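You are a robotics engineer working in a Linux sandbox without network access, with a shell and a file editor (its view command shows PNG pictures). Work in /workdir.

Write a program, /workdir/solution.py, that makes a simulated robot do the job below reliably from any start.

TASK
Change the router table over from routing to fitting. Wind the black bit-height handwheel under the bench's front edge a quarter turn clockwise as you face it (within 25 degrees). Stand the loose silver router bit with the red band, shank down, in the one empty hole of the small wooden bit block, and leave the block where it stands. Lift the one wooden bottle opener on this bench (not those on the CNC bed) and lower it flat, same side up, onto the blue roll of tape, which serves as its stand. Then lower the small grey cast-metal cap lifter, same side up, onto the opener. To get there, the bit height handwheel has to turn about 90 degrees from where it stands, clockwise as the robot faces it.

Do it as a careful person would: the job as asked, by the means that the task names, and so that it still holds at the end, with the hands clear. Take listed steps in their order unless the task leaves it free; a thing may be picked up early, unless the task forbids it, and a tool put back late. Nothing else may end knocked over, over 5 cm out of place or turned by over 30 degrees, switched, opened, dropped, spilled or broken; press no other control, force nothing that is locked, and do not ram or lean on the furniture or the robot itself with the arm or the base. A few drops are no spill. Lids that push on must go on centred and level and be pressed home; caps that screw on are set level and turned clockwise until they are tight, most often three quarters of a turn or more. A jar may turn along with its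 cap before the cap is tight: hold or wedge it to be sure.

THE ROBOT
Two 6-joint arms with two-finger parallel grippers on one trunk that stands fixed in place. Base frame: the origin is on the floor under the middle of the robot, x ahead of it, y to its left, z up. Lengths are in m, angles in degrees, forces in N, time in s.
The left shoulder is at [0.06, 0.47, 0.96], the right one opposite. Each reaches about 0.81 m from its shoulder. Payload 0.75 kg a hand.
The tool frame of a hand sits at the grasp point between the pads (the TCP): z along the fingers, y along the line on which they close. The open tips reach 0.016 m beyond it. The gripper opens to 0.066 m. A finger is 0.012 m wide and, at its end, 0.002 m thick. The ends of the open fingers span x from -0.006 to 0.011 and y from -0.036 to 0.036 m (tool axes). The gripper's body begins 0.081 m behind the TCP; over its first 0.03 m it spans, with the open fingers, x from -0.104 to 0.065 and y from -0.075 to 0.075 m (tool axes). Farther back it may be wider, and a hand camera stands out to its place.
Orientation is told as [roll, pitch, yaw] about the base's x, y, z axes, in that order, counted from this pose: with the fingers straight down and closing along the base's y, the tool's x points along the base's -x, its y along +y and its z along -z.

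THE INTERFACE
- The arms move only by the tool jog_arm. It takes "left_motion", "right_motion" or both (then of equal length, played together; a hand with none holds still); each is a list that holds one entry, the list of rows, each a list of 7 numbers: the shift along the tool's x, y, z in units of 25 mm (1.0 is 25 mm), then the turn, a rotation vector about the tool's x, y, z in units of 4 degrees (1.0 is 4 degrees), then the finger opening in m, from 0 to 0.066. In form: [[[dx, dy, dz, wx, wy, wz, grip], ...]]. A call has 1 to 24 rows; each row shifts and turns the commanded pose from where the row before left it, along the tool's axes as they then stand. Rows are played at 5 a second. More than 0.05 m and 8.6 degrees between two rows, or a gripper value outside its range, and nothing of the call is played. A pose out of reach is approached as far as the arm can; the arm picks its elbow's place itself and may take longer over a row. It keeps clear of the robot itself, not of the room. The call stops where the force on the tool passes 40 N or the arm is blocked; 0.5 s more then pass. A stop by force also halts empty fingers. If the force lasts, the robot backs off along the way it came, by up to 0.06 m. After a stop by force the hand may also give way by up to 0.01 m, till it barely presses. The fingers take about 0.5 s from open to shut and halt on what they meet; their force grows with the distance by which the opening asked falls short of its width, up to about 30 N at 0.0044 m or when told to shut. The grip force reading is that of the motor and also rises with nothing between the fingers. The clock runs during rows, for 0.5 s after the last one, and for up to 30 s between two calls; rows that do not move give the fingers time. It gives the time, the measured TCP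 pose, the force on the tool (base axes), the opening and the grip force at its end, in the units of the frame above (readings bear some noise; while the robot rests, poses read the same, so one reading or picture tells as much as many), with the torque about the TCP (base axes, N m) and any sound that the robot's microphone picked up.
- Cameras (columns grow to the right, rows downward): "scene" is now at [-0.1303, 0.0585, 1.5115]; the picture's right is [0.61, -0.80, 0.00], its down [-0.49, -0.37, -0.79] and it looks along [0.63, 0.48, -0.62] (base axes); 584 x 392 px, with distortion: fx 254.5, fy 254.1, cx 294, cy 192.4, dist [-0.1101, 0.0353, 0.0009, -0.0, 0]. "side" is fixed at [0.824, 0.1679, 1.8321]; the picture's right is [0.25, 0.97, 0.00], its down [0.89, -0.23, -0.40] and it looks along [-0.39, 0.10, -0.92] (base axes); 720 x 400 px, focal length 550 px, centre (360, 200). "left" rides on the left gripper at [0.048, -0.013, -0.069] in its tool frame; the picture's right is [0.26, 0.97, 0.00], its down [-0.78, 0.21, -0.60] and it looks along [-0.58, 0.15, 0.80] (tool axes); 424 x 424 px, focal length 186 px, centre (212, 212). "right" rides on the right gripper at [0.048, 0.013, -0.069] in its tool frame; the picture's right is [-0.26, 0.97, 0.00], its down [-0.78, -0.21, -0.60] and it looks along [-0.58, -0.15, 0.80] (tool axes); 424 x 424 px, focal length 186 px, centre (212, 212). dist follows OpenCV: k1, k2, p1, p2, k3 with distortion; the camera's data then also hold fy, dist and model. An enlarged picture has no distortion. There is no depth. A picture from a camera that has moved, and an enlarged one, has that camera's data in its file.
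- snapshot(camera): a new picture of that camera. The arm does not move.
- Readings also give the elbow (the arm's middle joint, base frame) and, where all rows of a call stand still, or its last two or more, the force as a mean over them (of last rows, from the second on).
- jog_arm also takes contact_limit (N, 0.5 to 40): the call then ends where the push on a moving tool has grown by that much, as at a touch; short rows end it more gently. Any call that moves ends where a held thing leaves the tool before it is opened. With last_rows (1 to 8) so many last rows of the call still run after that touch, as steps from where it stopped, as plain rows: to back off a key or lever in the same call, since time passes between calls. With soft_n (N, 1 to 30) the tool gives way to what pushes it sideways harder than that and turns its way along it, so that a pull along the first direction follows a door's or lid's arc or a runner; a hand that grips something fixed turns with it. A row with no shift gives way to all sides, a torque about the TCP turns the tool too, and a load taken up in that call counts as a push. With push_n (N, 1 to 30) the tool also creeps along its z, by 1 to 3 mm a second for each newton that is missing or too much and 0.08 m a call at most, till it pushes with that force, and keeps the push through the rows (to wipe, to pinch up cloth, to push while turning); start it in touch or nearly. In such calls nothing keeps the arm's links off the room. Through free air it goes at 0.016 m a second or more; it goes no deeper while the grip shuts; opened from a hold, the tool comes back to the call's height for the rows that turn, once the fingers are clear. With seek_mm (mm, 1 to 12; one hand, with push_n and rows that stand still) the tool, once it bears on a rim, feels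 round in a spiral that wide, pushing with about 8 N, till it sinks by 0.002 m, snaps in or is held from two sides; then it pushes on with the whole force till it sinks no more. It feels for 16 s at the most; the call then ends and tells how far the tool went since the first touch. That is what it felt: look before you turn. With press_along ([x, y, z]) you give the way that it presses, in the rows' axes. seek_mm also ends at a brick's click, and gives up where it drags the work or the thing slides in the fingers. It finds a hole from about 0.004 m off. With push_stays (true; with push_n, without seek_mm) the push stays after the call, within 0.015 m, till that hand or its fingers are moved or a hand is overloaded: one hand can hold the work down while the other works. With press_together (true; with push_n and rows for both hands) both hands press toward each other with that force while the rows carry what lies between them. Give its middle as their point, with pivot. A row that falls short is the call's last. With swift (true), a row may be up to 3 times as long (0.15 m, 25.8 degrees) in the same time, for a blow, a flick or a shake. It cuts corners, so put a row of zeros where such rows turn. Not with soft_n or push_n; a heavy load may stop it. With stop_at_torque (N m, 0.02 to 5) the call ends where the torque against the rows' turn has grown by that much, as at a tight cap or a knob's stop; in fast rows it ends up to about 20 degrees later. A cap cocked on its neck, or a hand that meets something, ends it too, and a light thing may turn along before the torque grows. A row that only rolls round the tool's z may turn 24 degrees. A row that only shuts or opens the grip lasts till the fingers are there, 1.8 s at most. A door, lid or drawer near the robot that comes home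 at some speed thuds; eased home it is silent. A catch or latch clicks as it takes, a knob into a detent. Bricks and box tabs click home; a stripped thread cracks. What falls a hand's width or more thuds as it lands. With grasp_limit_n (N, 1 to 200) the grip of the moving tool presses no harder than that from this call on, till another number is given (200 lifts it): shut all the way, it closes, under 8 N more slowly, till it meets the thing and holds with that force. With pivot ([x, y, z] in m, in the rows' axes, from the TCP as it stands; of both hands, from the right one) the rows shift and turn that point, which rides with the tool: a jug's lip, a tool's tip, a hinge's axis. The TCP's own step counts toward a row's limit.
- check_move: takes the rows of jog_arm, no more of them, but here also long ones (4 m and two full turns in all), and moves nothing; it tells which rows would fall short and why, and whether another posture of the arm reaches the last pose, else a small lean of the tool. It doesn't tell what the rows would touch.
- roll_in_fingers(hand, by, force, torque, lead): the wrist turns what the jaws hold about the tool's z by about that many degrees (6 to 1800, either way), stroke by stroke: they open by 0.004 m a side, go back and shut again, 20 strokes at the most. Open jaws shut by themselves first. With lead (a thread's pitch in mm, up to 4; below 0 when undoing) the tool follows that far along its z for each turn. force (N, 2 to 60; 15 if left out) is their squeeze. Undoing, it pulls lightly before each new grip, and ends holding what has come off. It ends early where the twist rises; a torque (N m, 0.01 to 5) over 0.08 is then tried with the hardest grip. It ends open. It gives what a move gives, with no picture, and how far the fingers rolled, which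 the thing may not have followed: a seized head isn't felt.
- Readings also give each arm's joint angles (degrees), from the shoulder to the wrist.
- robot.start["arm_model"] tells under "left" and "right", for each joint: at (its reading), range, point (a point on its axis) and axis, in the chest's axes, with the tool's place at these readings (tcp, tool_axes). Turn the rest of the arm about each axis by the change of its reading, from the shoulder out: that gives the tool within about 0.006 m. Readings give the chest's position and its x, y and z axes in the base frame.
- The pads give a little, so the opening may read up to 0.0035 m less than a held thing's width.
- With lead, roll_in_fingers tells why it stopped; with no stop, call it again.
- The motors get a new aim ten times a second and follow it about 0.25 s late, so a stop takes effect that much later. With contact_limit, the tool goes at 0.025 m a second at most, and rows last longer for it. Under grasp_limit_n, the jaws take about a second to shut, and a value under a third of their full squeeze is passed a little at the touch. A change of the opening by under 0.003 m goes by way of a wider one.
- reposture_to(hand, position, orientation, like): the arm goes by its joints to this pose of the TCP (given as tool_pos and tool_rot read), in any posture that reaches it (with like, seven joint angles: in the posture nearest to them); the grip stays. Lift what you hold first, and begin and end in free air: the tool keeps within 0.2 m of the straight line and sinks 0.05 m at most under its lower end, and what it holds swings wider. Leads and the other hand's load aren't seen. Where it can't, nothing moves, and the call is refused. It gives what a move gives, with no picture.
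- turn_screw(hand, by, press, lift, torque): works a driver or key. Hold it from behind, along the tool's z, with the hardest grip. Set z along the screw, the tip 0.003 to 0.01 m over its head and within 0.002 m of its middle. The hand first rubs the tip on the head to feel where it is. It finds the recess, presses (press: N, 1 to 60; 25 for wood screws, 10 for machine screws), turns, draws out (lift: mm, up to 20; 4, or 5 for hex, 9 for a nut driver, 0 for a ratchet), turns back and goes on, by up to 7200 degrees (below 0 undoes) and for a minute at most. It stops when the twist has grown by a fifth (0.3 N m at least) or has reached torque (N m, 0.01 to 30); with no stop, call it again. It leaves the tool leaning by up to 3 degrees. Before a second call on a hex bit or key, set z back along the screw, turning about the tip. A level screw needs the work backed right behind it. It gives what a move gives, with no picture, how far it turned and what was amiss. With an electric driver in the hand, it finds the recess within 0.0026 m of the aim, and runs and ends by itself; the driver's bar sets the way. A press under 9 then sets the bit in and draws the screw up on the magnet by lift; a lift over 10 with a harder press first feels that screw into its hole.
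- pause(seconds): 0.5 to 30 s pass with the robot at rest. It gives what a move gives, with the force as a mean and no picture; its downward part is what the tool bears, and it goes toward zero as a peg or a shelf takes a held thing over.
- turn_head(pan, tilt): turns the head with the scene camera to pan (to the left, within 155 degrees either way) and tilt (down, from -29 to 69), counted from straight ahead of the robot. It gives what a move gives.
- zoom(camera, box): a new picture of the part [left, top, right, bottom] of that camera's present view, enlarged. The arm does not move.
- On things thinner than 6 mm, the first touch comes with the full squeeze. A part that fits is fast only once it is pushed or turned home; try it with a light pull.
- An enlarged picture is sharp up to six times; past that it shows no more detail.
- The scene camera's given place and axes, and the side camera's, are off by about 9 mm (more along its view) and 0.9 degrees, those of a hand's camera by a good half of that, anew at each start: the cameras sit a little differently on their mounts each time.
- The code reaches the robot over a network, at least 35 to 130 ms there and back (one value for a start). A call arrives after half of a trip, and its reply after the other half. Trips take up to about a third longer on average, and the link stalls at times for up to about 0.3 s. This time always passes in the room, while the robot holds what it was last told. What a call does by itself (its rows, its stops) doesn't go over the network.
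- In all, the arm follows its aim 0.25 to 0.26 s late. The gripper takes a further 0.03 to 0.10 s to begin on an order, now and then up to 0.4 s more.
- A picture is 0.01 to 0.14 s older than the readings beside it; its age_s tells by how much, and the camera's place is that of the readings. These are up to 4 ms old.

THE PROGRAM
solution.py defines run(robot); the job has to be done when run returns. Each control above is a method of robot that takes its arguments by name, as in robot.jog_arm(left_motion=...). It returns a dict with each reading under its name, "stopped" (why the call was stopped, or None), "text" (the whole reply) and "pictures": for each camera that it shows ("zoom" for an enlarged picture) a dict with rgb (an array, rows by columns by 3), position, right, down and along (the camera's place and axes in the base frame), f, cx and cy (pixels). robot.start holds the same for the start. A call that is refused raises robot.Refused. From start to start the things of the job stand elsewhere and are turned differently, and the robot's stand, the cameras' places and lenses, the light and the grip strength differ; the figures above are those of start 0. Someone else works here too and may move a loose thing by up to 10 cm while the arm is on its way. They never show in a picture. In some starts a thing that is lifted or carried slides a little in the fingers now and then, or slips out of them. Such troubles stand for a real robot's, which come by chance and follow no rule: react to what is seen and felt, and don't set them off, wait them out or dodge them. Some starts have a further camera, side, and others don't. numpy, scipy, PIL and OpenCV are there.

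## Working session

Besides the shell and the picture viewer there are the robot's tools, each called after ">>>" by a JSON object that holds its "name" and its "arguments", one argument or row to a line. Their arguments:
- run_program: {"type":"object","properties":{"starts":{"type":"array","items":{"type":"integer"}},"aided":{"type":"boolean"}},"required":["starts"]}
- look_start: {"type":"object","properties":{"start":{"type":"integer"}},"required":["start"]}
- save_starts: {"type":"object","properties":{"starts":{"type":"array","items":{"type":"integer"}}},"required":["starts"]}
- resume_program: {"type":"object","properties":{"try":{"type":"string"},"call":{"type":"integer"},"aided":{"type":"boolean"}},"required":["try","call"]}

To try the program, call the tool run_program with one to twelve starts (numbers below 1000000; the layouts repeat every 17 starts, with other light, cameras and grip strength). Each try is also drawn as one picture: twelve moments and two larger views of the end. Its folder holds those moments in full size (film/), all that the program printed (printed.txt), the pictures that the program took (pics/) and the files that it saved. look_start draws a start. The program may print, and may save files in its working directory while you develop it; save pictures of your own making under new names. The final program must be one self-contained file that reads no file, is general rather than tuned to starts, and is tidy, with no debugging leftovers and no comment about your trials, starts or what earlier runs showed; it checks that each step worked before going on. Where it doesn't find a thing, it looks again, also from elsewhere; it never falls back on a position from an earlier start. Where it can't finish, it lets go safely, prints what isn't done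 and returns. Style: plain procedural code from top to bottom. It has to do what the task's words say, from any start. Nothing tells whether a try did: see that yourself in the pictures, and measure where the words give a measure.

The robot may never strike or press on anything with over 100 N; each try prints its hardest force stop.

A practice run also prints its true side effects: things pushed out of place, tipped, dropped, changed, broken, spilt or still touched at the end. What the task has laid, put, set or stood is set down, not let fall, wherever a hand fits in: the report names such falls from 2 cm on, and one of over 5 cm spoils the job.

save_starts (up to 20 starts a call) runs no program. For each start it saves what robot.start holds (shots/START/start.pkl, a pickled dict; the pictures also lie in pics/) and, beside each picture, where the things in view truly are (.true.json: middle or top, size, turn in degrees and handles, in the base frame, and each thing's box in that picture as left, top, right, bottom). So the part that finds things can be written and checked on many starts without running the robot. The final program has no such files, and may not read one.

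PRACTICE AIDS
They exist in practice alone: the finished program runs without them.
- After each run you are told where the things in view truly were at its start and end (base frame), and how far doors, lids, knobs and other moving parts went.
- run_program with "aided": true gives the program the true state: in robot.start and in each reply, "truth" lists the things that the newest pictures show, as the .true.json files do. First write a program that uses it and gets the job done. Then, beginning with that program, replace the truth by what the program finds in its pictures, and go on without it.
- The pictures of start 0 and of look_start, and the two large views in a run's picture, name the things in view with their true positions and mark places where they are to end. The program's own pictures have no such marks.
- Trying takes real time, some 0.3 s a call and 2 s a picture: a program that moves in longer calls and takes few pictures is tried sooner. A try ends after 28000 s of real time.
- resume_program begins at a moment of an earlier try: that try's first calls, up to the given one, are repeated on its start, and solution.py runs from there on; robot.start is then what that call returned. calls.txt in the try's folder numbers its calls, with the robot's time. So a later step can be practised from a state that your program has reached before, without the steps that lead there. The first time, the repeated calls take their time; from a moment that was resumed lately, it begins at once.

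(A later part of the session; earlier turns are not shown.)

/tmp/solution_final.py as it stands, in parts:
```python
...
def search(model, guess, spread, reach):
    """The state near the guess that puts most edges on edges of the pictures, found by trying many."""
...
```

>>> {"name": "run_program", "arguments": {
  "starts": [11901,11902,11903,11904,11905,11906,11907,11908,11910,11911]
}}

```text
start 11901: the program ran to its end; ended at 407 s after 279 calls; force stops 0; side effects: none; picture: runs/049_start11901/film.png
truly, at the start (base frame, m): bit height handwheel middle [0.475, -0.16, 0.749], turned to -0.0 degrees (shut 0.0, open 360.0); straight bit middle [0.572, 0.142, 0.834], turned 90.0 degrees; fourth bit hole top [0.62, 0.024, 0.838], turned 0.0 degrees; rounded bottle opener middle [0.55, 0.41, 0.839], turned -90.0 degrees; masking tape middle [0.691, 0.345, 0.842], turned -90.0 degrees; cast cap lifter middle [0.669, 0.174, 0.841], turned -30.0 degrees; v-groove bit middle [0.62, 0.072, 0.869], turned 0.0 degrees; bit block middle [0.62, 0.06, 0.845], turned -90.0 degrees; end mill middle [0.62, 0.096, 0.871], turned 0.0 degrees
truly, at the end (base frame, m): bit height handwheel middle [0.475, -0.164, 0.745], turned to 87.7 degrees (shut 0.0, open 360.0); straight bit middle [0.62, 0.024, 0.87], turned 22.0 degrees; fourth bit hole top [0.62, 0.024, 0.838], turned 0.0 degrees; rounded bottle opener middle [0.693, 0.342, 0.864], turned -30.0 degrees; masking tape middle [0.691, 0.345, 0.842], turned -90.0 degrees; cast cap lifter middle [0.695, 0.34, 0.885], turned -31.0 degrees
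truly, parts that move: bit height handwheel turns from 0 (shut) to 360 (open) degrees: -0 at the start, -0 to 87.7 on the way, 87.7 at the end; router switch turns from 0 (shut) to 30 (open) degrees: -0 at the start, -0 to -0 on the way, -0 at the end; sander switch slides from 0 (shut) to 14 (open) mm: 0 at the start, 0 to 0 on the way, 0 at the end; infeed featherboard knob turns from 0 (shut) to 180 (open) degrees: 0 at the start, 0 to 0 on the way, 0 at the end; sander pad turns from 0 (shut) to 360 (open) degrees: -0 at the start, -0 to -0 on the way, -0 at the end; infeed featherboard slides from 0 (shut) to 22 (open) mm: 0 at the start, 0 to 0 on the way, 0 at the end; guide bearing turns from 0 (shut) to 360 (open) degrees: 0 at the start, 0 to 0 on the way, 0 at the end; round-over bit turns from 0 (shut) to 360 (open) degrees: 0 at the start, 0 to 0 on the way, 0 at the end
The job is done.

start 11902: the program ran to its end; ended at 386 s after 266 calls; force stops 0; side effects: none; picture: runs/049_start11902/film.png
truly, at the start (base frame, m): bit height handwheel middle [0.425, -0.31, 0.749], turned to -0.0 degrees (shut 0.0, open 360.0); straight bit middle [0.522, -0.008, 0.834], turned 90.0 degrees; fourth bit hole top [0.57, -0.126, 0.838], turned 0.0 degrees; rounded bottle opener middle [0.486, 0.281, 0.839], turned 85.0 degrees; masking tape middle [0.641, 0.19, 0.842], turned 3.0 degrees; cast cap lifter middle [0.517, 0.082, 0.841], turned 169.0 degrees; v-groove bit middle [0.57, -0.078, 0.869], turned 0.0 degrees; ball-nose bit middle [0.57, -0.102, 0.871], turned 0.0 degrees; end mill middle [0.57, -0.054, 0.871], turned 0.0 degrees; bit block middle [0.57, -0.09, 0.845], turned -90.0 degrees
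truly, at the end (base frame, m): bit height handwheel middle [0.425, -0.314, 0.745], turned to 91.6 degrees (shut 0.0, open 360.0); straight bit middle [0.57, -0.128, 0.87], turned 113.0 degrees; fourth bit hole top [0.57, -0.127, 0.838], turned 0.0 degrees; rounded bottle opener middle [0.644, 0.189, 0.864], turned -4.0 degrees; masking tape middle [0.641, 0.19, 0.842], turned 3.0 degrees; cast cap lifter middle [0.644, 0.19, 0.885], turned 171.0 degrees
truly, parts that move: bit height handwheel turns from 0 (shut) to 360 (open) degrees: -0 at the start, -0 to 91.6 on the way, 91.6 at the end; infeed featherboard knob turns from 0 (shut) to 180 (open) degrees: 0 at the start, 0 to 0 on the way, 0 at the end; router switch turns from 0 (shut) to 30 (open) degrees: -0 at the start, -0 to -0 on the way, -0 at the end; infeed featherboard slides from 0 (shut) to 22 (open) mm: 0 at the start, 0 to 0 on the way, 0 at the end; round-over bit turns from 0 (shut) to 360 (open) degrees: 0 at the start, 0 to 0 on the way, 0 at the end; sander switch slides from 0 (shut) to 14 (open) mm: 0 at the start, 0 to 0 on the way, 0 at the end; router fence slides from 0 (shut) to 113 (open) mm: 0 at the start, 0 to 0 on the way, 0 at the end; outfeed featherboard knob turns from 0 (shut) to 180 (open) degrees: 0 at the start, 0 to 0 on the way, 0 at the end
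The job is done.

start 11903: the program ran to its end; ended at 313 s after 233 calls; force stops 0; side effects: none; picture: runs/049_start11903/film.png
truly, at the start (base frame, m): bit height handwheel middle [0.325, -0.31, 0.749], turned to -0.0 degrees (shut 0.0, open 360.0); straight bit middle [0.422, -0.007, 0.834], turned 90.0 degrees; fourth bit hole top [0.47, -0.126, 0.838], turned 0.0 degrees; rounded bottle opener middle [0.4, 0.26, 0.839], turned -90.0 degrees; masking tape middle [0.56, 0.295, 0.842], turned 101.0 degrees; cast cap lifter middle [0.472, 0.062, 0.841], turned -110.0 degrees; v-groove bit middle [0.47, -0.078, 0.869], turned 0.0 degrees; ball-nose bit middle [0.47, -0.102, 0.871], turned 0.0 degrees; end mill middle [0.47, -0.054, 0.871], turned 0.0 degrees; bit block middle [0.47, -0.09, 0.845], turned -90.0 degrees
truly, at the end (base frame, m): bit height handwheel middle [0.325, -0.314, 0.745], turned to 91.0 degrees (shut 0.0, open 360.0); straight bit middle [0.47, -0.126, 0.87], turned 112.0 degrees; fourth bit hole top [0.47, -0.126, 0.838], turned 0.0 degrees; rounded bottle opener middle [0.56, 0.296, 0.864], turned -90.0 degrees; masking tape middle [0.56, 0.295, 0.842], turned 101.0 degrees; cast cap lifter middle [0.561, 0.296, 0.885], turned -101.0 degrees
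truly, parts that move: bit height handwheel turns from 0 (shut) to 360 (open) degrees: -0 at the start, -0 to 91 on the way, 91 at the end; infeed featherboard knob turns from 0 (shut) to 180 (open) degrees: 0 at the start, 0 to 0 on the way, 0 at the end; round-over bit turns from 0 (shut) to 360 (open) degrees: 0 at the start, 0 to 0 on the way, 0 at the end; infeed featherboard slides from 0 (shut) to 22 (open) mm: 0 at the start, 0 to 0 on the way, 0 at the end; router switch turns from 0 (shut) to 30 (open) degrees: -0 at the start, -0 to -0 on the way, -0 at the end; router fence slides from 0 (shut) to 113 (open) mm: 0 at the start, 0 to 0 on the way, 0 at the end; guide bearing turns from 0 (shut) to 360 (open) degrees: 0 at the start, 0 to 0 on the way, 0 at the end; outfeed featherboard knob turns from 0 (shut) to 180 (open) degrees: 0 at the start, 0 to 0 on the way, 0 at the end
The job is done.

start 11904: the program ran to its end; ended at 329 s after 246 calls; force stops 0; side effects: none; picture: runs/049_start11904/film.png
truly, at the start (base frame, m): bit height handwheel middle [0.425, -0.21, 0.749], turned to -0.0 degrees (shut 0.0, open 360.0); straight bit middle [0.522, 0.093, 0.834], turned 90.0 degrees; fourth bit hole top [0.57, -0.026, 0.838], turned 0.0 degrees; rounded bottle opener middle [0.5, 0.36, 0.839], turned -90.0 degrees; masking tape middle [0.661, 0.271, 0.842], turned -92.0 degrees; cast cap lifter middle [0.628, 0.157, 0.841], turned 175.0 degrees; ball-nose bit middle [0.57, -0.002, 0.871], turned 0.0 degrees; v-groove bit middle [0.57, 0.022, 0.869], turned 0.0 degrees; bit block middle [0.57, 0.01, 0.845], turned -90.0 degrees; end mill middle [0.57, 0.046, 0.871], turned 0.0 degrees
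truly, at the end (base frame, m): bit height handwheel middle [0.425, -0.214, 0.745], turned to 88.4 degrees (shut 0.0, open 360.0); straight bit middle [0.571, -0.026, 0.87], turned 92.0 degrees; fourth bit hole top [0.57, -0.026, 0.838], turned 0.0 degrees; rounded bottle opener middle [0.661, 0.269, 0.864], turned 10.0 degrees; masking tape middle [0.661, 0.271, 0.842], turned -93.0 degrees; cast cap lifter middle [0.661, 0.268, 0.885], turned 176.0 degrees
truly, parts that move: bit height handwheel turns from 0 (shut) to 360 (open) degrees: -0 at the start, -0 to 88.4 on the way, 88.4 at the end; router switch turns from 0 (shut) to 30 (open) degrees: -0 at the start, -0 to -0 on the way, -0 at the end; infeed featherboard knob turns from 0 (shut) to 180 (open) degrees: 0 at the start, 0 to 0 on the way, 0 at the end; infeed featherboard slides from 0 (shut) to 22 (open) mm: 0 at the start, 0 to 0 on the way, 0 at the end; round-over bit turns from 0 (shut) to 360 (open) degrees: 0 at the start, 0 to 0 on the way, 0 at the end; infeed fence knob turns from 0 (shut) to 180 (open) degrees: 0 at the start, 0 to 0 on the way, 0 at the end; sander pad turns from 0 (shut) to 360 (open) degrees: -0 at the start, -0 to -0 on the way, -0 at the end; guide bearing turns from 0 (shut) to 360 (open) degrees: 0 at the start, 0 to 0 on the way, 0 at the end
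The job is done.

start 11905: the program ran to its end; ended at 368 s after 284 calls; force stops 0; side effects: none; picture: runs/049_start11905/film.png
truly, at the start (base frame, m): bit height handwheel middle [0.325, -0.31, 0.749], turned to -0.0 degrees (shut 0.0, open 360.0); straight bit middle [0.422, -0.007, 0.834], turned 90.0 degrees; fourth bit hole top [0.47, -0.126, 0.838], turned 0.0 degrees; rounded bottle opener middle [0.381, 0.306, 0.839], turned -90.0 degrees; masking tape middle [0.558, 0.22, 0.842], turned 171.0 degrees; cast cap lifter middle [0.376, 0.059, 0.841], turned 176.0 degrees; v-groove bit middle [0.47, -0.078, 0.869], turned 0.0 degrees; ball-nose bit middle [0.47, -0.102, 0.871], turned 0.0 degrees; end mill middle [0.47, -0.054, 0.871], turned 0.0 degrees; bit block middle [0.47, -0.09, 0.845], turned -90.0 degrees
truly, at the end (base frame, m): bit height handwheel middle [0.325, -0.314, 0.745], turned to 94.2 degrees (shut 0.0, open 360.0); straight bit middle [0.47, -0.126, 0.87], turned 112.0 degrees; fourth bit hole top [0.47, -0.126, 0.838], turned 0.0 degrees; rounded bottle opener middle [0.558, 0.219, 0.864], turned -90.0 degrees; masking tape middle [0.558, 0.22, 0.842], turned 171.0 degrees; cast cap lifter middle [0.557, 0.218, 0.885], turned -156.0 degrees
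truly, parts that move: bit height handwheel turns from 0 (shut) to 360 (open) degrees: -0 at the start, -0 to 94.2 on the way, 94.2 at the end; infeed featherboard knob turns from 0 (shut) to 180 (open) degrees: 0 at the start, 0 to 0 on the way, 0 at the end; infeed featherboard slides from 0 (shut) to 22 (open) mm: 0 at the start, 0 to 0 on the way, 0 at the end; round-over bit turns from 0 (shut) to 360 (open) degrees: 0 at the start, 0 to 0 on the way, 0 at the end; router switch turns from 0 (shut) to 30 (open) degrees: -0 at the start, -0 to -0 on the way, -0 at the end; sander switch slides from 0 (shut) to 14 (open) mm: 0 at the start, 0 to 0 on the way, 0 at the end; router fence slides from 0 (shut) to 113 (open) mm: 0 at the start, 0 to 0 on the way, 0 at the end; outfeed featherboard knob turns from 0 (shut) to 180 (open) degrees: 0 at the start, 0 to 0 on the way, 0 at the end
A move of the left arm ended early: stopped in row 10 (left hand): the held thing left the tool; the commanded pose is now the measured one
The job is done.

start 11906: the program ran to its end; ended at 346 s after 246 calls; force stops 0; side effects: none; picture: runs/049_start11906/film.png
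truly, at the start (base frame, m): bit height handwheel middle [0.325, -0.21, 0.749], turned to -0.0 degrees (shut 0.0, open 360.0); straight bit middle [0.422, 0.093, 0.834], turned 90.0 degrees; fourth bit hole top [0.47, -0.026, 0.838], turned 0.0 degrees; rounded bottle opener middle [0.4, 0.36, 0.839], turned -90.0 degrees; masking tape middle [0.541, 0.295, 0.842], turned -90.0 degrees; cast cap lifter middle [0.541, 0.154, 0.841], turned 29.0 degrees; v-groove bit middle [0.47, 0.022, 0.869], turned 0.0 degrees; ball-nose bit middle [0.47, -0.002, 0.871], turned 0.0 degrees; end mill middle [0.47, 0.046, 0.871], turned 0.0 degrees; bit block middle [0.47, 0.01, 0.845], turned -90.0 degrees; round-over bit middle [0.725, 0.03, 0.826], turned to 0.0 degrees (shut 0.0, open 360.0)
truly, at the end (base frame, m): bit height handwheel middle [0.325, -0.214, 0.745], turned to 87.1 degrees (shut 0.0, open 360.0); straight bit middle [0.469, -0.027, 0.87], turned 113.0 degrees; fourth bit hole top [0.469, -0.027, 0.838], turned 0.0 degrees; rounded bottle opener middle [0.542, 0.294, 0.864], turned 0.0 degrees; masking tape middle [0.541, 0.295, 0.842], turned -90.0 degrees; cast cap lifter middle [0.542, 0.292, 0.885], turned 29.0 degrees
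truly, parts that move: bit height handwheel turns from 0 (shut) to 360 (open) degrees: -0 at the start, -0 to 87.1 on the way, 87.1 at the end; round-over bit turns from 0 (shut) to 360 (open) degrees: 0 at the start, 0 to 0 on the way, 0 at the end; infeed featherboard knob turns from 0 (shut) to 180 (open) degrees: 0 at the start, 0 to 0 on the way, 0 at the end; router switch turns from 0 (shut) to 30 (open) degrees: -0 at the start, -0 to -0 on the way, -0 at the end; infeed featherboard slides from 0 (shut) to 22 (open) mm: 0 at the start, 0 to 0 on the way, 0 at the end; sander switch slides from 0 (shut) to 14 (open) mm: 0 at the start, 0 to 0 on the way, 0 at the end; router fence slides from 0 (shut) to 113 (open) mm: 0 at the start, 0 to 0 on the way, 0 at the end; guide bearing turns from 0 (shut) to 360 (open) degrees: 0 at the start, 0 to 0 on the way, 0 at the end
The job is done.

start 11907: the program ran to its end; ended at 404 s after 320 calls; force stops 0; side effects: none; picture: runs/049_start11907/film.png
truly, at the start (base frame, m): bit height handwheel middle [0.325, -0.21, 0.749], turned to -0.0 degrees (shut 0.0, open 360.0); straight bit middle [0.422, 0.093, 0.834], turned 90.0 degrees; fourth bit hole top [0.47, -0.026, 0.838], turned 0.0 degrees; rounded bottle opener middle [0.4, 0.36, 0.839], turned -90.0 degrees; masking tape middle [0.559, 0.342, 0.842], turned 9.0 degrees; cast cap lifter middle [0.54, 0.173, 0.841], turned -57.0 degrees; ball-nose bit middle [0.47, -0.002, 0.871], turned 0.0 degrees; v-groove bit middle [0.47, 0.022, 0.869], turned 0.0 degrees; bit block middle [0.47, 0.01, 0.845], turned -90.0 degrees; round-over bit middle [0.725, 0.03, 0.826], turned to 0.0 degrees (shut 0.0, open 360.0)
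truly, at the end (base frame, m): bit height handwheel middle [0.325, -0.214, 0.745], turned to 87.8 degrees (shut 0.0, open 360.0); straight bit middle [0.47, -0.026, 0.87], turned 111.0 degrees; fourth bit hole top [0.47, -0.026, 0.838], turned 0.0 degrees; rounded bottle opener middle [0.559, 0.341, 0.864], turned -30.0 degrees; masking tape middle [0.559, 0.342, 0.842], turned 9.0 degrees; cast cap lifter middle [0.559, 0.34, 0.885], turned -58.0 degrees
truly, parts that move: bit height handwheel turns from 0 (shut) to 360 (open) degrees: -0 at the start, -0 to 87.8 on the way, 87.8 at the end; round-over bit turns from 0 (shut) to 360 (open) degrees: 0 at the start, 0 to 0 on the way, 0 at the end; infeed featherboard knob turns from 0 (shut) to 180 (open) degrees: 0 at the start, 0 to 0 on the way, 0 at the end; infeed featherboard slides from 0 (shut) to 22 (open) mm: 0 at the start, 0 to 0 on the way, 0 at the end; router switch turns from 0 (shut) to 30 (open) degrees: -0 at the start, -0 to -0 on the way, -0 at the end; sander switch slides from 0 (shut) to 14 (open) mm: 0 at the start, 0 to 0 on the way, 0 at the end; outfeed featherboard knob turns from 0 (shut) to 180 (open) degrees: 0 at the start, 0 to 0 on the way, 0 at the end; outfeed featherboard slides from 0 (shut) to 22 (open) mm: 0 at the start, 0 to 0 on the way, 0 at the end
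The job is done.

start 11908: the program ran to its end; ended at 376 s after 272 calls; force stops 0; side effects: none; picture: runs/049_start11908/film.png
truly, at the start (base frame, m): bit height handwheel middle [0.425, -0.21, 0.749], turned to -0.0 degrees (shut 0.0, open 360.0); straight bit middle [0.522, 0.093, 0.834], turned 90.0 degrees; fourth bit hole top [0.57, -0.026, 0.838], turned 0.0 degrees; rounded bottle opener middle [0.526, 0.472, 0.839], turned -178.0 degrees; masking tape middle [0.641, 0.295, 0.842], turned -90.0 degrees; cast cap lifter middle [0.539, 0.161, 0.841], turned -98.0 degrees; ball-nose bit middle [0.57, -0.002, 0.871], turned 0.0 degrees; v-groove bit middle [0.57, 0.022, 0.869], turned 0.0 degrees; end mill middle [0.57, 0.046, 0.871], turned 0.0 degrees; bit block middle [0.57, 0.01, 0.845], turned -90.0 degrees
truly, at the end (base frame, m): bit height handwheel middle [0.425, -0.214, 0.745], turned to 87.9 degrees (shut 0.0, open 360.0); straight bit middle [0.571, -0.026, 0.87], turned 92.0 degrees; fourth bit hole top [0.57, -0.026, 0.838], turned 0.0 degrees; rounded bottle opener middle [0.645, 0.294, 0.864], turned -58.0 degrees; masking tape middle [0.641, 0.295, 0.842], turned -90.0 degrees; cast cap lifter middle [0.645, 0.293, 0.885], turned -60.0 degrees
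truly, parts that move: bit height handwheel turns from 0 (shut) to 360 (open) degrees: -0 at the start, -0 to 87.9 on the way, 87.9 at the end; router switch turns from 0 (shut) to 30 (open) degrees: -0 at the start, -0 to -0 on the way, -0 at the end; infeed featherboard knob turns from 0 (shut) to 180 (open) degrees: 0 at the start, 0 to 0 on the way, 0 at the end; infeed featherboard slides from 0 (shut) to 22 (open) mm: 0 at the start, 0 to 0 on the way, 0 at the end; guide bearing turns from 0 (shut) to 360 (open) degrees: 0 at the start, 0 to 0 on the way, 0 at the end; round-over bit turns from 0 (shut) to 360 (open) degrees: 0 at the start, 0 to 0 on the way, 0 at the end; router lift slides from -18 (shut) to 3 (open) mm: -0 at the start, -0 to 0.7 on the way, 0.7 at the end; outfeed featherboard knob turns from 0 (shut) to 180 (open) degrees: 0 at the start, 0 to 0 on the way, 0 at the end
The job is done.

start 11910: the program ran to its end; ended at 393 s after 269 calls; force stops 0; side effects: none; picture: runs/049_start11910/film.png
truly, at the start (base frame, m): bit height handwheel middle [0.425, -0.31, 0.749], turned to -0.0 degrees (shut 0.0, open 360.0); straight bit middle [0.522, -0.007, 0.834], turned 90.0 degrees; fourth bit hole top [0.57, -0.126, 0.838], turned 0.0 degrees; rounded bottle opener middle [0.47, 0.268, 0.839], turned 93.0 degrees; masking tape middle [0.649, 0.288, 0.842], turned 53.0 degrees; cast cap lifter middle [0.614, 0.09, 0.841], turned -174.0 degrees; v-groove bit middle [0.57, -0.078, 0.869], turned 0.0 degrees; ball-nose bit middle [0.57, -0.102, 0.871], turned 0.0 degrees; end mill middle [0.57, -0.054, 0.871], turned 0.0 degrees; bit block middle [0.57, -0.09, 0.845], turned -90.0 degrees
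truly, at the end (base frame, m): bit height handwheel middle [0.425, -0.314, 0.745], turned to 92.6 degrees (shut 0.0, open 360.0); straight bit middle [0.571, -0.126, 0.87], turned 113.0 degrees; fourth bit hole top [0.571, -0.126, 0.838], turned 1.0 degrees; rounded bottle opener middle [0.649, 0.286, 0.864], turned 43.0 degrees; masking tape middle [0.649, 0.288, 0.842], turned 53.0 degrees; cast cap lifter middle [0.651, 0.285, 0.885], turned -163.0 degrees
truly, parts that move: bit height handwheel turns from 0 (shut) to 360 (open) degrees: -0 at the start, -0 to 92.6 on the way, 92.6 at the end; infeed featherboard knob turns from 0 (shut) to 180 (open) degrees: 0 at the start, 0 to 0 on the way, 0 at the end; router switch turns from 0 (shut) to 30 (open) degrees: -0 at the start, -0 to -0 on the way, -0 at the end; infeed featherboard slides from 0 (shut) to 22 (open) mm: 0 at the start, 0 to 0 on the way, 0 at the end; round-over bit turns from 0 (shut) to 360 (open) degrees: 0 at the start, 0 to 0 on the way, 0 at the end; sander switch slides from 0 (shut) to 14 (open) mm: 0 at the start, 0 to 0 on the way, 0 at the end; infeed fence knob turns from 0 (shut) to 180 (open) degrees: 0 at the start, 0 to 0 on the way, 0 at the end; router fence slides from 0 (shut) to 113 (open) mm: 0 at the start, 0 to 0 on the way, 0 at the end
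The job is done.

start 11911: the program ran to its end; ended at 347 s after 248 calls; force stops 0; side effects: none; picture: runs/049_start11911/film.png
truly, at the start (base frame, m): bit height handwheel middle [0.525, -0.01, 0.749], turned to -0.0 degrees (shut 0.0, open 360.0); straight bit middle [0.622, 0.292, 0.834], turned 90.0 degrees; fourth bit hole top [0.67, 0.174, 0.838], turned 0.0 degrees; rounded bottle opener middle [0.564, 0.569, 0.839], turned 89.0 degrees; masking tape middle [0.737, 0.564, 0.842], turned 10.0 degrees; cast cap lifter middle [0.645, 0.365, 0.841], turned -160.0 degrees; end mill middle [0.67, 0.246, 0.871], turned 0.0 degrees; v-groove bit middle [0.67, 0.222, 0.869], turned 0.0 degrees; ball-nose bit middle [0.67, 0.198, 0.871], turned 0.0 degrees
truly, at the end (base frame, m): bit height handwheel middle [0.525, -0.014, 0.744], turned to 97.4 degrees (shut 0.0, open 360.0); straight bit middle [0.67, 0.174, 0.87], turned 37.0 degrees; fourth bit hole top [0.67, 0.174, 0.838], turned 0.0 degrees; rounded bottle opener middle [0.736, 0.563, 0.864], turned 39.0 degrees; masking tape middle [0.737, 0.564, 0.842], turned 10.0 degrees; cast cap lifter middle [0.737, 0.562, 0.885], turned -159.0 degrees
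truly, parts that move: bit height handwheel turns from 0 (shut) to 360 (open) degrees: -0 at the start, -0 to 97.4 on the way, 97.4 at the end; outfeed featherboard knob turns from 0 (shut) to 180 (open) degrees: 0 at the start, 0 to 0 on the way, 0 at the end; outfeed featherboard slides from 0 (shut) to 22 (open) mm: 0 at the start, 0 to 0 on the way, 0 at the end; infeed featherboard knob turns from 0 (shut) to 180 (open) degrees: 0 at the start, 0 to 0 on the way, 0 at the end; router fence slides from 0 (shut) to 113 (open) mm: 0 at the start, 0 to 0 on the way, 0 at the end; infeed featherboard slides from 0 (shut) to 22 (open) mm: 0 at the start, 0 to 0 on the way, 0 at the end; guide bearing turns from 0 (shut) to 360 (open) degrees: 0 at the start, 0 to 0 on the way, 0 at the end; round-over bit turns from 0 (shut) to 360 (open) degrees: 0 at the start, 0 to 0 on the way, 0 at the end
The job is done.
```

>>> {"name": "run_program", "arguments": {
  "starts": [11912,11913,11914,11915,11916,340000,340009,654321,918273,271828]
}}

```text
start 11912: the program ran to its end; ended at 341 s after 261 calls; force stops 0; side effects: none; picture: runs/050_start11912/film.png
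truly, at the start (base frame, m): bit height handwheel middle [0.425, -0.31, 0.749], turned to -0.0 degrees (shut 0.0, open 360.0); straight bit middle [0.522, -0.007, 0.834], turned 90.0 degrees; fourth bit hole top [0.57, -0.126, 0.838], turned 0.0 degrees; rounded bottle opener middle [0.5, 0.26, 0.839], turned -90.0 degrees; masking tape middle [0.641, 0.195, 0.842], turned -90.0 degrees; cast cap lifter middle [0.613, 0.052, 0.841], turned -3.0 degrees; v-groove bit middle [0.57, -0.078, 0.869], turned 0.0 degrees; ball-nose bit middle [0.57, -0.102, 0.871], turned 0.0 degrees; end mill middle [0.57, -0.054, 0.871], turned 0.0 degrees; bit block middle [0.57, -0.09, 0.845], turned -90.0 degrees
truly, at the end (base frame, m): bit height handwheel middle [0.425, -0.314, 0.745], turned to 89.0 degrees (shut 0.0, open 360.0); straight bit middle [0.569, -0.126, 0.87], turned 111.0 degrees; fourth bit hole top [0.57, -0.126, 0.838], turned 0.0 degrees; rounded bottle opener middle [0.642, 0.193, 0.864], turned -21.0 degrees; masking tape middle [0.641, 0.195, 0.842], turned -90.0 degrees; cast cap lifter middle [0.643, 0.194, 0.885], turned 6.0 degrees
truly, parts that move: bit height handwheel turns from 0 (shut) to 360 (open) degrees: -0 at the start, -0 to 89 on the way, 89 at the end; infeed featherboard knob turns from 0 (shut) to 180 (open) degrees: 0 at the start, 0 to 0 on the way, 0 at the end; router switch turns from 0 (shut) to 30 (open) degrees: -0 at the start, -0 to -0 on the way, -0 at the end; infeed featherboard slides from 0 (shut) to 22 (open) mm: 0 at the start, 0 to 0 on the way, 0 at the end; round-over bit turns from 0 (shut) to 360 (open) degrees: 0 at the start, 0 to 0 on the way, 0 at the end; sander switch slides from 0 (shut) to 14 (open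) mm: 0 at the start, 0 to 0 on the way, 0 at the end; infeed fence knob turns from 0 (shut) to 180 (open) degrees: 0 at the start, 0 to 0 on the way, 0 at the end; router fence slides from 0 (shut) to 113 (open) mm: 0 at the start, 0 to 0 on the way, 0 at the end
The job is done.

start 11913: the program ran to its end; ended at 431 s after 304 calls; force stops 0; side effects: none; picture: runs/050_start11913/film.png
truly, at the start (base frame, m): bit height handwheel middle [0.325, -0.51, 0.749], turned to -0.0 degrees (shut 0.0, open 360.0); straight bit middle [0.422, -0.207, 0.834], turned 90.0 degrees; fourth bit hole top [0.47, -0.326, 0.838], turned 0.0 degrees; rounded bottle opener middle [0.425, 0.187, 0.839], turned 179.0 degrees; masking tape middle [0.541, -0.005, 0.842], turned -90.0 degrees; cast cap lifter middle [0.516, -0.146, 0.841], turned -171.0 degrees; ball-nose bit middle [0.47, -0.302, 0.871], turned 0.0 degrees; v-groove bit middle [0.47, -0.278, 0.869], turned 0.0 degrees; end mill middle [0.47, -0.254, 0.871], turned 0.0 degrees; bit block middle [0.47, -0.29, 0.845], turned -90.0 degrees
truly, at the end (base frame, m): bit height handwheel middle [0.325, -0.514, 0.745], turned to 94.9 degrees (shut 0.0, open 360.0); straight bit middle [0.469, -0.326, 0.87], turned 111.0 degrees; fourth bit hole top [0.47, -0.326, 0.838], turned 0.0 degrees; rounded bottle opener middle [0.541, -0.006, 0.864], turned -1.0 degrees; masking tape middle [0.541, -0.005, 0.842], turned -90.0 degrees; cast cap lifter middle [0.542, -0.007, 0.885], turned -170.0 degrees
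truly, parts that move: bit height handwheel turns from 0 (shut) to 360 (open) degrees: -0 at the start, -0 to 94.9 on the way, 94.9 at the end; infeed featherboard knob turns from 0 (shut) to 180 (open) degrees: 0 at the start, 0 to 0 on the way, 0 at the end; round-over bit turns from 0 (shut) to 360 (open) degrees: 0 at the start, 0 to 0 on the way, 0 at the end; infeed featherboard slides from 0 (shut) to 22 (open) mm: 0 at the start, 0 to 0 on the way, 0 at the end; router switch turns from 0 (shut) to 30 (open) degrees: -0 at the start, -0 to -0 on the way, -0 at the end; router fence slides from 0 (shut) to 113 (open) mm: 0 at the start, 0 to 0 on the way, 0 at the end; outfeed featherboard knob turns from 0 (shut) to 180 (open) degrees: 0 at the start, 0 to 0 on the way, 0 at the end; outfeed featherboard slides from 0 (shut) to 22 (open) mm: 0 at the start, 0 to 0 on the way, 0 at the end
The job is done.

start 11914: the program ran to its end; ended at 328 s after 244 calls; force stops 0; side effects: none; picture: runs/050_start11914/film.png
truly, at the start (base frame, m): bit height handwheel middle [0.375, -0.26, 0.749], turned to -0.0 degrees (shut 0.0, open 360.0); straight bit middle [0.472, 0.043, 0.834], turned 90.0 degrees; fourth bit hole top [0.52, -0.076, 0.838], turned 0.0 degrees; rounded bottle opener middle [0.442, 0.338, 0.839], turned -89.0 degrees; masking tape middle [0.591, 0.245, 0.842], turned -90.0 degrees; cast cap lifter middle [0.586, 0.096, 0.841], turned 69.0 degrees; v-groove bit middle [0.52, -0.028, 0.869], turned 0.0 degrees; ball-nose bit middle [0.52, -0.052, 0.871], turned 0.0 degrees; end mill middle [0.52, -0.004, 0.871], turned 0.0 degrees; bit block middle [0.52, -0.04, 0.845], turned -90.0 degrees
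truly, at the end (base frame, m): bit height handwheel middle [0.375, -0.264, 0.745], turned to 88.6 degrees (shut 0.0, open 360.0); straight bit middle [0.52, -0.076, 0.87], turned 112.0 degrees; fourth bit hole top [0.52, -0.076, 0.838], turned 0.0 degrees; rounded bottle opener middle [0.595, 0.244, 0.864], turned -10.0 degrees; masking tape middle [0.591, 0.245, 0.842], turned -90.0 degrees; cast cap lifter middle [0.595, 0.243, 0.885], turned 69.0 degrees
truly, parts that move: bit height handwheel turns from 0 (shut) to 360 (open) degrees: -0 at the start, -0 to 88.6 on the way, 88.6 at the end; infeed featherboard knob turns from 0 (shut) to 180 (open) degrees: 0 at the start, 0 to 0 on the way, 0 at the end; infeed featherboard slides from 0 (shut) to 22 (open) mm: 0 at the start, 0 to 0 on the way, 0 at the end; round-over bit turns from 0 (shut) to 360 (open) degrees: 0 at the start, 0 to 0 on the way, 0 at the end; router switch turns from 0 (shut) to 30 (open) degrees: -0 at the start, -0 to -0 on the way, -0 at the end; router fence slides from 0 (shut) to 113 (open) mm: 0 at the start, 0 to 0 on the way, 0 at the end; outfeed featherboard knob turns from 0 (shut) to 180 (open) degrees: 0 at the start, 0 to 0 on the way, 0 at the end; outfeed featherboard slides from 0 (shut) to 22 (open) mm: 0 at the start, 0 to 0 on the way, 0 at the end
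The job is done.

start 11915: the program ran to its end; ended at 321 s after 242 calls; force stops 0; side effects: none; picture: runs/050_start11915/film.png
truly, at the start (base frame, m): bit height handwheel middle [0.425, -0.21, 0.749], turned to -0.0 degrees (shut 0.0, open 360.0); straight bit middle [0.522, 0.092, 0.834], turned 90.0 degrees; fourth bit hole top [0.57, -0.026, 0.838], turned 0.0 degrees; rounded bottle opener middle [0.5, 0.36, 0.839], turned -90.0 degrees; masking tape middle [0.659, 0.325, 0.842], turned -83.0 degrees; cast cap lifter middle [0.552, 0.161, 0.841], turned 94.0 degrees; ball-nose bit middle [0.57, -0.002, 0.871], turned 0.0 degrees; v-groove bit middle [0.57, 0.022, 0.869], turned 0.0 degrees; bit block middle [0.57, 0.01, 0.845], turned -90.0 degrees
truly, at the end (base frame, m): bit height handwheel middle [0.425, -0.214, 0.745], turned to 83.7 degrees (shut 0.0, open 360.0); straight bit middle [0.569, -0.028, 0.87], turned 92.0 degrees; fourth bit hole top [0.569, -0.028, 0.838], turned -1.0 degrees; rounded bottle opener middle [0.66, 0.322, 0.864], turned -60.0 degrees; masking tape middle [0.659, 0.325, 0.842], turned -83.0 degrees; cast cap lifter middle [0.66, 0.319, 0.885], turned 114.0 degrees
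truly, parts that move: bit height handwheel turns from 0 (shut) to 360 (open) degrees: -0 at the start, -0 to 83.7 on the way, 83.7 at the end; router switch turns from 0 (shut) to 30 (open) degrees: -0 at the start, -0 to -0 on the way, -0 at the end; infeed featherboard knob turns from 0 (shut) to 180 (open) degrees: 0 at the start, 0 to 0 on the way, 0 at the end; sander switch slides from 0 (shut) to 14 (open) mm: 0 at the start, 0 to 0 on the way, 0 at the end; infeed featherboard slides from 0 (shut) to 22 (open) mm: 0 at the start, 0 to 0 on the way, 0 at the end; round-over bit turns from 0 (shut) to 360 (open) degrees: 0 at the start, 0 to 0 on the way, 0 at the end; infeed fence knob turns from 0 (shut) to 180 (open) degrees: 0 at the start, 0 to 0 on the way, 0 at the end; sander pad turns from 0 (shut) to 360 (open) degrees: -0 at the start, -0 to -0 on the way, -0 at the end
The job is done.

start 11916: the program ran to its end; ended at 361 s after 275 calls; force stops 0; side effects: none; picture: runs/050_start11916/film.png
truly, at the start (base frame, m): bit height handwheel middle [0.275, -0.26, 0.749], turned to -0.0 degrees (shut 0.0, open 360.0); straight bit middle [0.372, 0.043, 0.834], turned 90.0 degrees; fourth bit hole top [0.42, -0.076, 0.838], turned 0.0 degrees; rounded bottle opener middle [0.35, 0.31, 0.839], turned -90.0 degrees; masking tape middle [0.491, 0.245, 0.842], turned -90.0 degrees; cast cap lifter middle [0.375, 0.114, 0.841], turned 179.0 degrees; v-groove bit middle [0.42, -0.028, 0.869], turned 0.0 degrees; ball-nose bit middle [0.42, -0.052, 0.871], turned 0.0 degrees; end mill middle [0.42, -0.004, 0.871], turned 0.0 degrees; bit block middle [0.42, -0.04, 0.845], turned -90.0 degrees; round-over bit middle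 [0.675, -0.02, 0.826], turned to 0.0 degrees (shut 0.0, open 360.0); outfeed featherboard knob middle [0.766, 0.13, 0.918], turned to 0.0 degrees (shut 0.0, open 180.0); infeed featherboard knob middle [0.766, -0.17, 0.918], turned to 0.0 degrees (shut 0.0, open 180.0)
truly, at the end (base frame, m): bit height handwheel middle [0.275, -0.264, 0.745], turned to 85.9 degrees (shut 0.0, open 360.0); straight bit middle [0.42, -0.075, 0.87], turned 112.0 degrees; fourth bit hole top [0.42, -0.075, 0.838], turned 0.0 degrees; rounded bottle opener middle [0.494, 0.244, 0.864], turned -60.0 degrees; masking tape middle [0.491, 0.245, 0.842], turned -90.0 degrees; cast cap lifter middle [0.495, 0.24, 0.885], turned 179.0 degrees
truly, parts that move: bit height handwheel turns from 0 (shut) to 360 (open) degrees: -0 at the start, -0 to 85.9 on the way, 85.9 at the end; round-over bit turns from 0 (shut) to 360 (open) degrees: 0 at the start, 0 to 0 on the way, 0 at the end; outfeed featherboard knob turns from 0 (shut) to 180 (open) degrees: 0 at the start, 0 to 0 on the way, 0 at the end; infeed featherboard knob turns from 0 (shut) to 180 (open) degrees: 0 at the start, 0 to 0 on the way, 0 at the end; sander switch slides from 0 (shut) to 14 (open) mm: 0 at the start, 0 to 0 on the way, 0 at the end; infeed featherboard slides from 0 (shut) to 22 (open) mm: 0 at the start, 0 to 0 on the way, 0 at the end; router switch turns from 0 (shut) to 30 (open) degrees: -0 at the start, -0 to -0 on the way, -0 at the end; infeed fence knob turns from 0 (shut) to 180 (open) degrees: 0 at the start, 0 to 0 on the way, 0 at the end
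The job is done.

start 340000: the program ran to its end; ended at 464 s after 333 calls; force stops 0; side effects: none; picture: runs/050_start340000/film.png
truly, at the start (base frame, m): bit height handwheel middle [0.475, 0.04, 0.749], turned to -0.0 degrees (shut 0.0, open 360.0); straight bit middle [0.572, 0.343, 0.834], turned 90.0 degrees; fourth bit hole top [0.62, 0.224, 0.838], turned 0.0 degrees; rounded bottle opener middle [0.55, 0.61, 0.839], turned -90.0 degrees; masking tape middle [0.691, 0.545, 0.842], turned -90.0 degrees; cast cap lifter middle [0.583, 0.406, 0.841], turned 103.0 degrees; v-groove bit middle [0.62, 0.272, 0.869], turned 0.0 degrees; end mill middle [0.62, 0.296, 0.871], turned 0.0 degrees; ball-nose bit middle [0.62, 0.248, 0.871], turned 0.0 degrees; bit block middle [0.62, 0.26, 0.845], turned -90.0 degrees
truly, at the end (base frame, m): bit height handwheel middle [0.475, 0.036, 0.745], turned to 91.0 degrees (shut 0.0, open 360.0); straight bit middle [0.618, 0.224, 0.87], turned 68.0 degrees; fourth bit hole top [0.618, 0.224, 0.838], turned -1.0 degrees; rounded bottle opener middle [0.693, 0.545, 0.864], turned -53.0 degrees; masking tape middle [0.692, 0.545, 0.842], turned -89.0 degrees; cast cap lifter middle [0.693, 0.544, 0.885], turned 143.0 degrees
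truly, parts that move: bit height handwheel turns from 0 (shut) to 360 (open) degrees: -0 at the start, -0 to 91 on the way, 91 at the end; round-over bit turns from 0 (shut) to 360 (open) degrees: 0 at the start, 0 to 0 on the way, 0 at the end; outfeed featherboard knob turns from 0 (shut) to 180 (open) degrees: 0 at the start, 0 to 0 on the way, 0 at the end; outfeed featherboard slides from 0 (shut) to 22 (open) mm: 0 at the start, 0 to 0 on the way, 0 at the end; router fence slides from 0 (shut) to 113 (open) mm: 0 at the start, 0 to 0 on the way, 0 at the end; infeed featherboard knob turns from 0 (shut) to 180 (open) degrees: 0 at the start, 0 to 0 on the way, 0 at the end; infeed featherboard slides from 0 (shut) to 22 (open) mm: 0 at the start, 0 to 0 on the way, 0 at the end; guide bearing turns from 0 (shut) to 360 (open) degrees: 0 at the start, 0 to 0 on the way, 0 at the end
A move of the left arm ended early: stopped in row 9 (left hand): the held thing left the tool; the commanded pose is now the measured one
A move of the left arm ended early: stopped in row 8 (left hand): the held thing left the tool; the commanded pose is now the measured one
The job is done.

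start 340009: the program ran to its end; ended at 396 s after 281 calls; force stops 0; side effects: none; picture: runs/050_start340009/film.png
truly, at the start (base frame, m): bit height handwheel middle [0.525, -0.81, 0.749], turned to -0.0 degrees (shut 0.0, open 360.0); straight bit middle [0.622, -0.507, 0.834], turned 90.0 degrees; fourth bit hole top [0.67, -0.626, 0.838], turned 0.0 degrees; rounded bottle opener middle [0.671, -0.15, 0.839], turned 2.0 degrees; masking tape middle [0.62, -0.303, 0.842], turned 6.0 degrees; cast cap lifter middle [0.734, -0.433, 0.841], turned 103.0 degrees
truly, at the end (base frame, m): bit height handwheel middle [0.525, -0.814, 0.745], turned to 87.6 degrees (shut 0.0, open 360.0); straight bit middle [0.667, -0.626, 0.87], turned 66.0 degrees; fourth bit hole top [0.667, -0.626, 0.838], turned -2.0 degrees; rounded bottle opener middle [0.621, -0.301, 0.864], turned 23.0 degrees; masking tape middle [0.62, -0.303, 0.842], turned 6.0 degrees; cast cap lifter middle [0.624, -0.3, 0.885], turned 103.0 degrees
truly, parts that move: bit height handwheel turns from 0 (shut) to 360 (open) degrees: -0 at the start, -0 to 87.6 on the way, 87.6 at the end; round-over bit turns from 0 (shut) to 360 (open) degrees: 0 at the start, 0 to 0 on the way, 0 at the end; outfeed featherboard knob turns from 0 (shut) to 180 (open) degrees: 0 at the start, 0 to 0 on the way, 0 at the end; outfeed featherboard slides from 0 (shut) to 22 (open) mm: 0 at the start, 0 to 0 on the way, 0 at the end; router fence slides from 0 (shut) to 113 (open) mm: 0 at the start, 0 to 0 on the way, 0 at the end; infeed featherboard knob turns from 0 (shut) to 180 (open) degrees: 0 at the start, 0 to 0 on the way, 0 at the end; guide bearing turns from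 0 (shut) to 360 (open) degrees: 0 at the start, 0 to 0 on the way, 0 at the end; infeed featherboard slides from 0 (shut) to 22 (open) mm: 0 at the start, 0 to 0 on the way, 0 at the end
The job is done.

start 654321: the program ran to its end; ended at 391 s after 277 calls; force stops 0; side effects: none; picture: runs/050_start654321/film.png
truly, at the start (base frame, m): bit height handwheel middle [0.425, -0.21, 0.749], turned to -0.0 degrees (shut 0.0, open 360.0); straight bit middle [0.522, 0.093, 0.834], turned 90.0 degrees; fourth bit hole top [0.57, -0.026, 0.838], turned 0.0 degrees; rounded bottle opener middle [0.526, 0.472, 0.839], turned -178.0 degrees; masking tape middle [0.641, 0.295, 0.842], turned -90.0 degrees; cast cap lifter middle [0.539, 0.161, 0.841], turned -98.0 degrees; v-groove bit middle [0.57, 0.022, 0.869], turned 0.0 degrees; ball-nose bit middle [0.57, -0.002, 0.871], turned 0.0 degrees; end mill middle [0.57, 0.046, 0.871], turned 0.0 degrees; bit block middle [0.57, 0.01, 0.845], turned -90.0 degrees
truly, at the end (base frame, m): bit height handwheel middle [0.425, -0.214, 0.745], turned to 85.8 degrees (shut 0.0, open 360.0); straight bit middle [0.572, -0.026, 0.87], turned 92.0 degrees; fourth bit hole top [0.571, -0.026, 0.838], turned 1.0 degrees; rounded bottle opener middle [0.643, 0.295, 0.864], turned -59.0 degrees; masking tape middle [0.641, 0.295, 0.842], turned -90.0 degrees; cast cap lifter middle [0.643, 0.293, 0.885], turned -59.0 degrees
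truly, parts that move: bit height handwheel turns from 0 (shut) to 360 (open) degrees: -0 at the start, -0 to 85.8 on the way, 85.8 at the end; router switch turns from 0 (shut) to 30 (open) degrees: -0 at the start, -0 to -0 on the way, -0 at the end; infeed featherboard knob turns from 0 (shut) to 180 (open) degrees: 0 at the start, 0 to 0 on the way, 0 at the end; sander switch slides from 0 (shut) to 14 (open) mm: 0 at the start, 0 to 0 on the way, 0 at the end; infeed featherboard slides from 0 (shut) to 22 (open) mm: 0 at the start, 0 to 0 on the way, 0 at the end; round-over bit turns from 0 (shut) to 360 (open) degrees: 0 at the start, 0 to 0 on the way, 0 at the end; sander pad turns from 0 (shut) to 360 (open) degrees: -0 at the start, -0 to -0 on the way, -0 at the end; guide bearing turns from 0 (shut) to 360 (open) degrees: 0 at the start, 0 to 0 on the way, 0 at the end
The job is done.

start 918273: the program ran to its end; ended at 405 s after 273 calls; force stops 0; side effects: none; picture: runs/050_start918273/film.png
truly, at the start (base frame, m): bit height handwheel middle [0.475, -0.16, 0.749], turned to -0.0 degrees (shut 0.0, open 360.0); straight bit middle [0.572, 0.143, 0.834], turned 90.0 degrees; fourth bit hole top [0.62, 0.024, 0.838], turned 0.0 degrees; rounded bottle opener middle [0.55, 0.41, 0.839], turned -90.0 degrees; masking tape middle [0.691, 0.345, 0.842], turned -90.0 degrees; cast cap lifter middle [0.669, 0.175, 0.841], turned -30.0 degrees; ball-nose bit middle [0.62, 0.048, 0.871], turned 0.0 degrees; v-groove bit middle [0.62, 0.072, 0.869], turned 0.0 degrees; end mill middle [0.62, 0.096, 0.871], turned 0.0 degrees; bit block middle [0.62, 0.06, 0.845], turned -90.0 degrees
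truly, at the end (base frame, m): bit height handwheel middle [0.475, -0.164, 0.745], turned to 90.3 degrees (shut 0.0, open 360.0); straight bit middle [0.621, 0.025, 0.87], turned 23.0 degrees; fourth bit hole top [0.621, 0.025, 0.838], turned 0.0 degrees; rounded bottle opener middle [0.692, 0.345, 0.864], turned -30.0 degrees; masking tape middle [0.691, 0.345, 0.842], turned -90.0 degrees; cast cap lifter middle [0.695, 0.344, 0.885], turned -30.0 degrees
truly, parts that move: bit height handwheel turns from 0 (shut) to 360 (open) degrees: -0 at the start, -0 to 90.3 on the way, 90.3 at the end; router switch turns from 0 (shut) to 30 (open) degrees: -0 at the start, -0 to -0 on the way, -0 at the end; sander switch slides from 0 (shut) to 14 (open) mm: 0 at the start, 0 to 0 on the way, 0 at the end; sander pad turns from 0 (shut) to 360 (open) degrees: -0 at the start, -0 to -0 on the way, -0 at the end; infeed featherboard knob turns from 0 (shut) to 180 (open) degrees: 0 at the start, 0 to 0 on the way, 0 at the end; infeed featherboard slides from 0 (shut) to 22 (open) mm: 0 at the start, 0 to 0 on the way, 0 at the end; round-over bit turns from 0 (shut) to 360 (open) degrees: 0 at the start, 0 to 0 on the way, 0 at the end; guide bearing turns from 0 (shut) to 360 (open) degrees: 0 at the start, 0 to 0 on the way, 0 at the end
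The job is done.

start 271828: the program ran to its end; ended at 424 s after 300 calls; force stops 0; side effects: none; picture: runs/050_start271828/film.png
truly, at the start (base frame, m): bit height handwheel middle [0.425, -0.21, 0.749], turned to -0.0 degrees (shut 0.0, open 360.0); straight bit middle [0.522, 0.093, 0.834], turned 90.0 degrees; fourth bit hole top [0.57, -0.026, 0.838], turned 0.0 degrees; rounded bottle opener middle [0.5, 0.36, 0.839], turned -90.0 degrees; masking tape middle [0.659, 0.325, 0.842], turned -83.0 degrees; cast cap lifter middle [0.552, 0.161, 0.841], turned 94.0 degrees; ball-nose bit middle [0.57, -0.002, 0.871], turned 0.0 degrees; v-groove bit middle [0.57, 0.022, 0.869], turned 0.0 degrees; end mill middle [0.57, 0.046, 0.871], turned 0.0 degrees; bit block middle [0.57, 0.01, 0.845], turned -90.0 degrees
truly, at the end (base frame, m): bit height handwheel middle [0.425, -0.214, 0.745], turned to 86.2 degrees (shut 0.0, open 360.0); straight bit middle [0.569, -0.028, 0.87], turned 90.0 degrees; fourth bit hole top [0.569, -0.027, 0.838], turned 0.0 degrees; rounded bottle opener middle [0.661, 0.324, 0.864], turned -69.0 degrees; masking tape middle [0.659, 0.325, 0.842], turned -83.0 degrees; cast cap lifter middle [0.661, 0.322, 0.885], turned 114.0 degrees
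truly, parts that move: bit height handwheel turns from 0 (shut) to 360 (open) degrees: -0 at the start, -0 to 86.2 on the way, 86.2 at the end; outfeed featherboard knob turns from 0 (shut) to 180 (open) degrees: 0 at the start, 0 to 0 on the way, 0 at the end; guide bearing turns from 0 (shut) to 360 (open) degrees: 0 at the start, 0 to 0 on the way, 0 at the end; round-over bit turns from 0 (shut) to 360 (open) degrees: 0 at the start, 0 to 0 on the way, 0 at the end; outfeed featherboard slides from 0 (shut) to 22 (open) mm: 0 at the start, 0 to 0 on the way, 0 at the end; router lift slides from -18 (shut) to 3 (open) mm: -0 at the start, -0 to 0.7 on the way, 0.7 at the end; router switch turns from 0 (shut) to 30 (open) degrees: -0 at the start, -0 to -0 on the way, -0 at the end; infeed featherboard knob turns from 0 (shut) to 180 (open) degrees: 0 at the start, 0 to 0 on the way, 0 at the end
A move of the left arm ended early: stopped in row 8 (left hand): the held thing left the tool; the commanded pose is now the measured one
A move of the left arm ended early: stopped in row 8 (left hand): the held thing left the tool; the commanded pose is now the measured one
The job is done.
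```

```bash
cd /workdir; cmp solution.py /tmp/solution_final.py && cmp solution.py runs/050_start271828/solution.py && echo same; python3 - <<'E'
import glob,re
from PIL import Image, ImageDraw
rows=['049_start11905','050_start340000','050_start271828']
W,H=380,255
im=Image.new('RGB',(W*3,H*len(rows)))
for r,d in enumerate(rows):
    fs=sorted(glob.glob(f'runs/{d}/pics/*.png')+glob.glob(f'runs/{d}/pics/*.jpg'),key=lambda f:int(re.search(r'/(\d+)_[a-z]+\.',f).group(1)))
    print(d,len(fs),[f.split('/')[-1] for f in fs[-4:]])
    for c,f in enumerate(fs[-3:]):
        im.paste(Image.open(f).convert('RGB').resize((W,H)),(c*W,r*H))
    ImageDraw.Draw(im).text((4,r*H+4),d,fill=(255,0,0))
im.save('v/final_check.png')
E
```

```text
same
049_start11905 156 ['316_zoom.png', '317_zoom.png', '318_zoom.png', '319_zoom.png']
050_start340000 163 ['370_zoom.png', '371_zoom.png', '372_zoom.png', '373_zoom.png']
050_start271828 152 ['333_zoom.png', '334_zoom.png', '335_zoom.png', '336_zoom.png']
```

View /workdir/v/final_check.png

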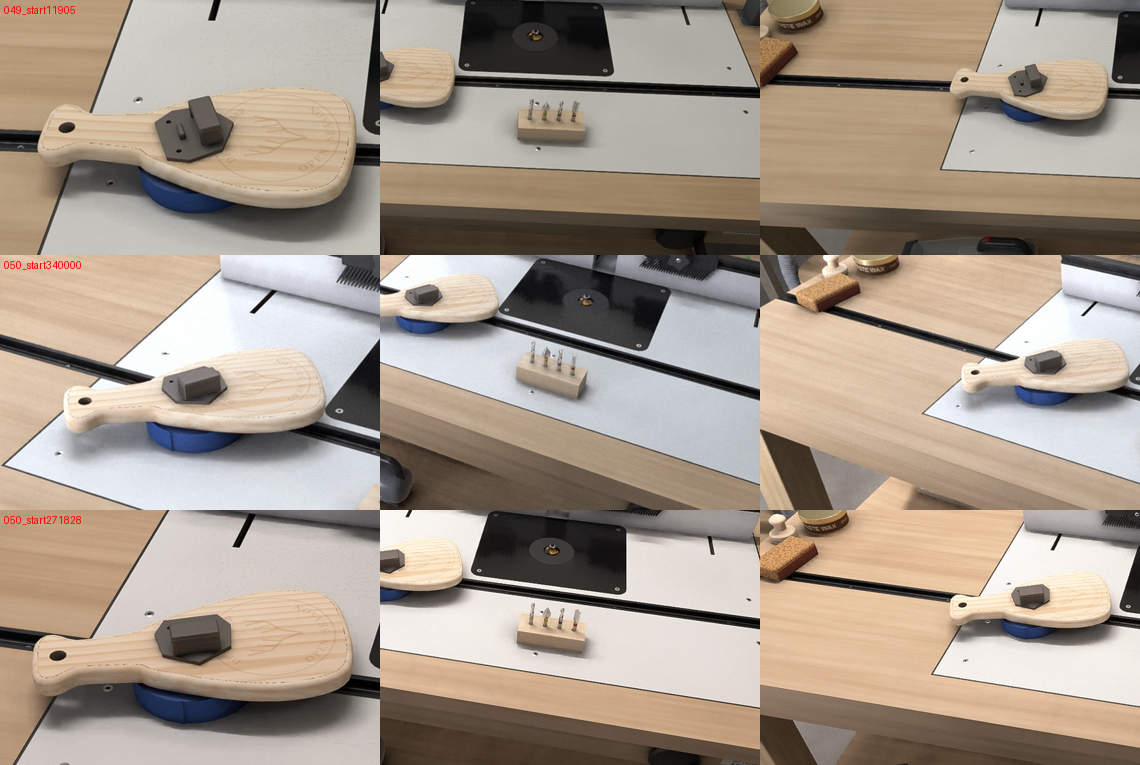

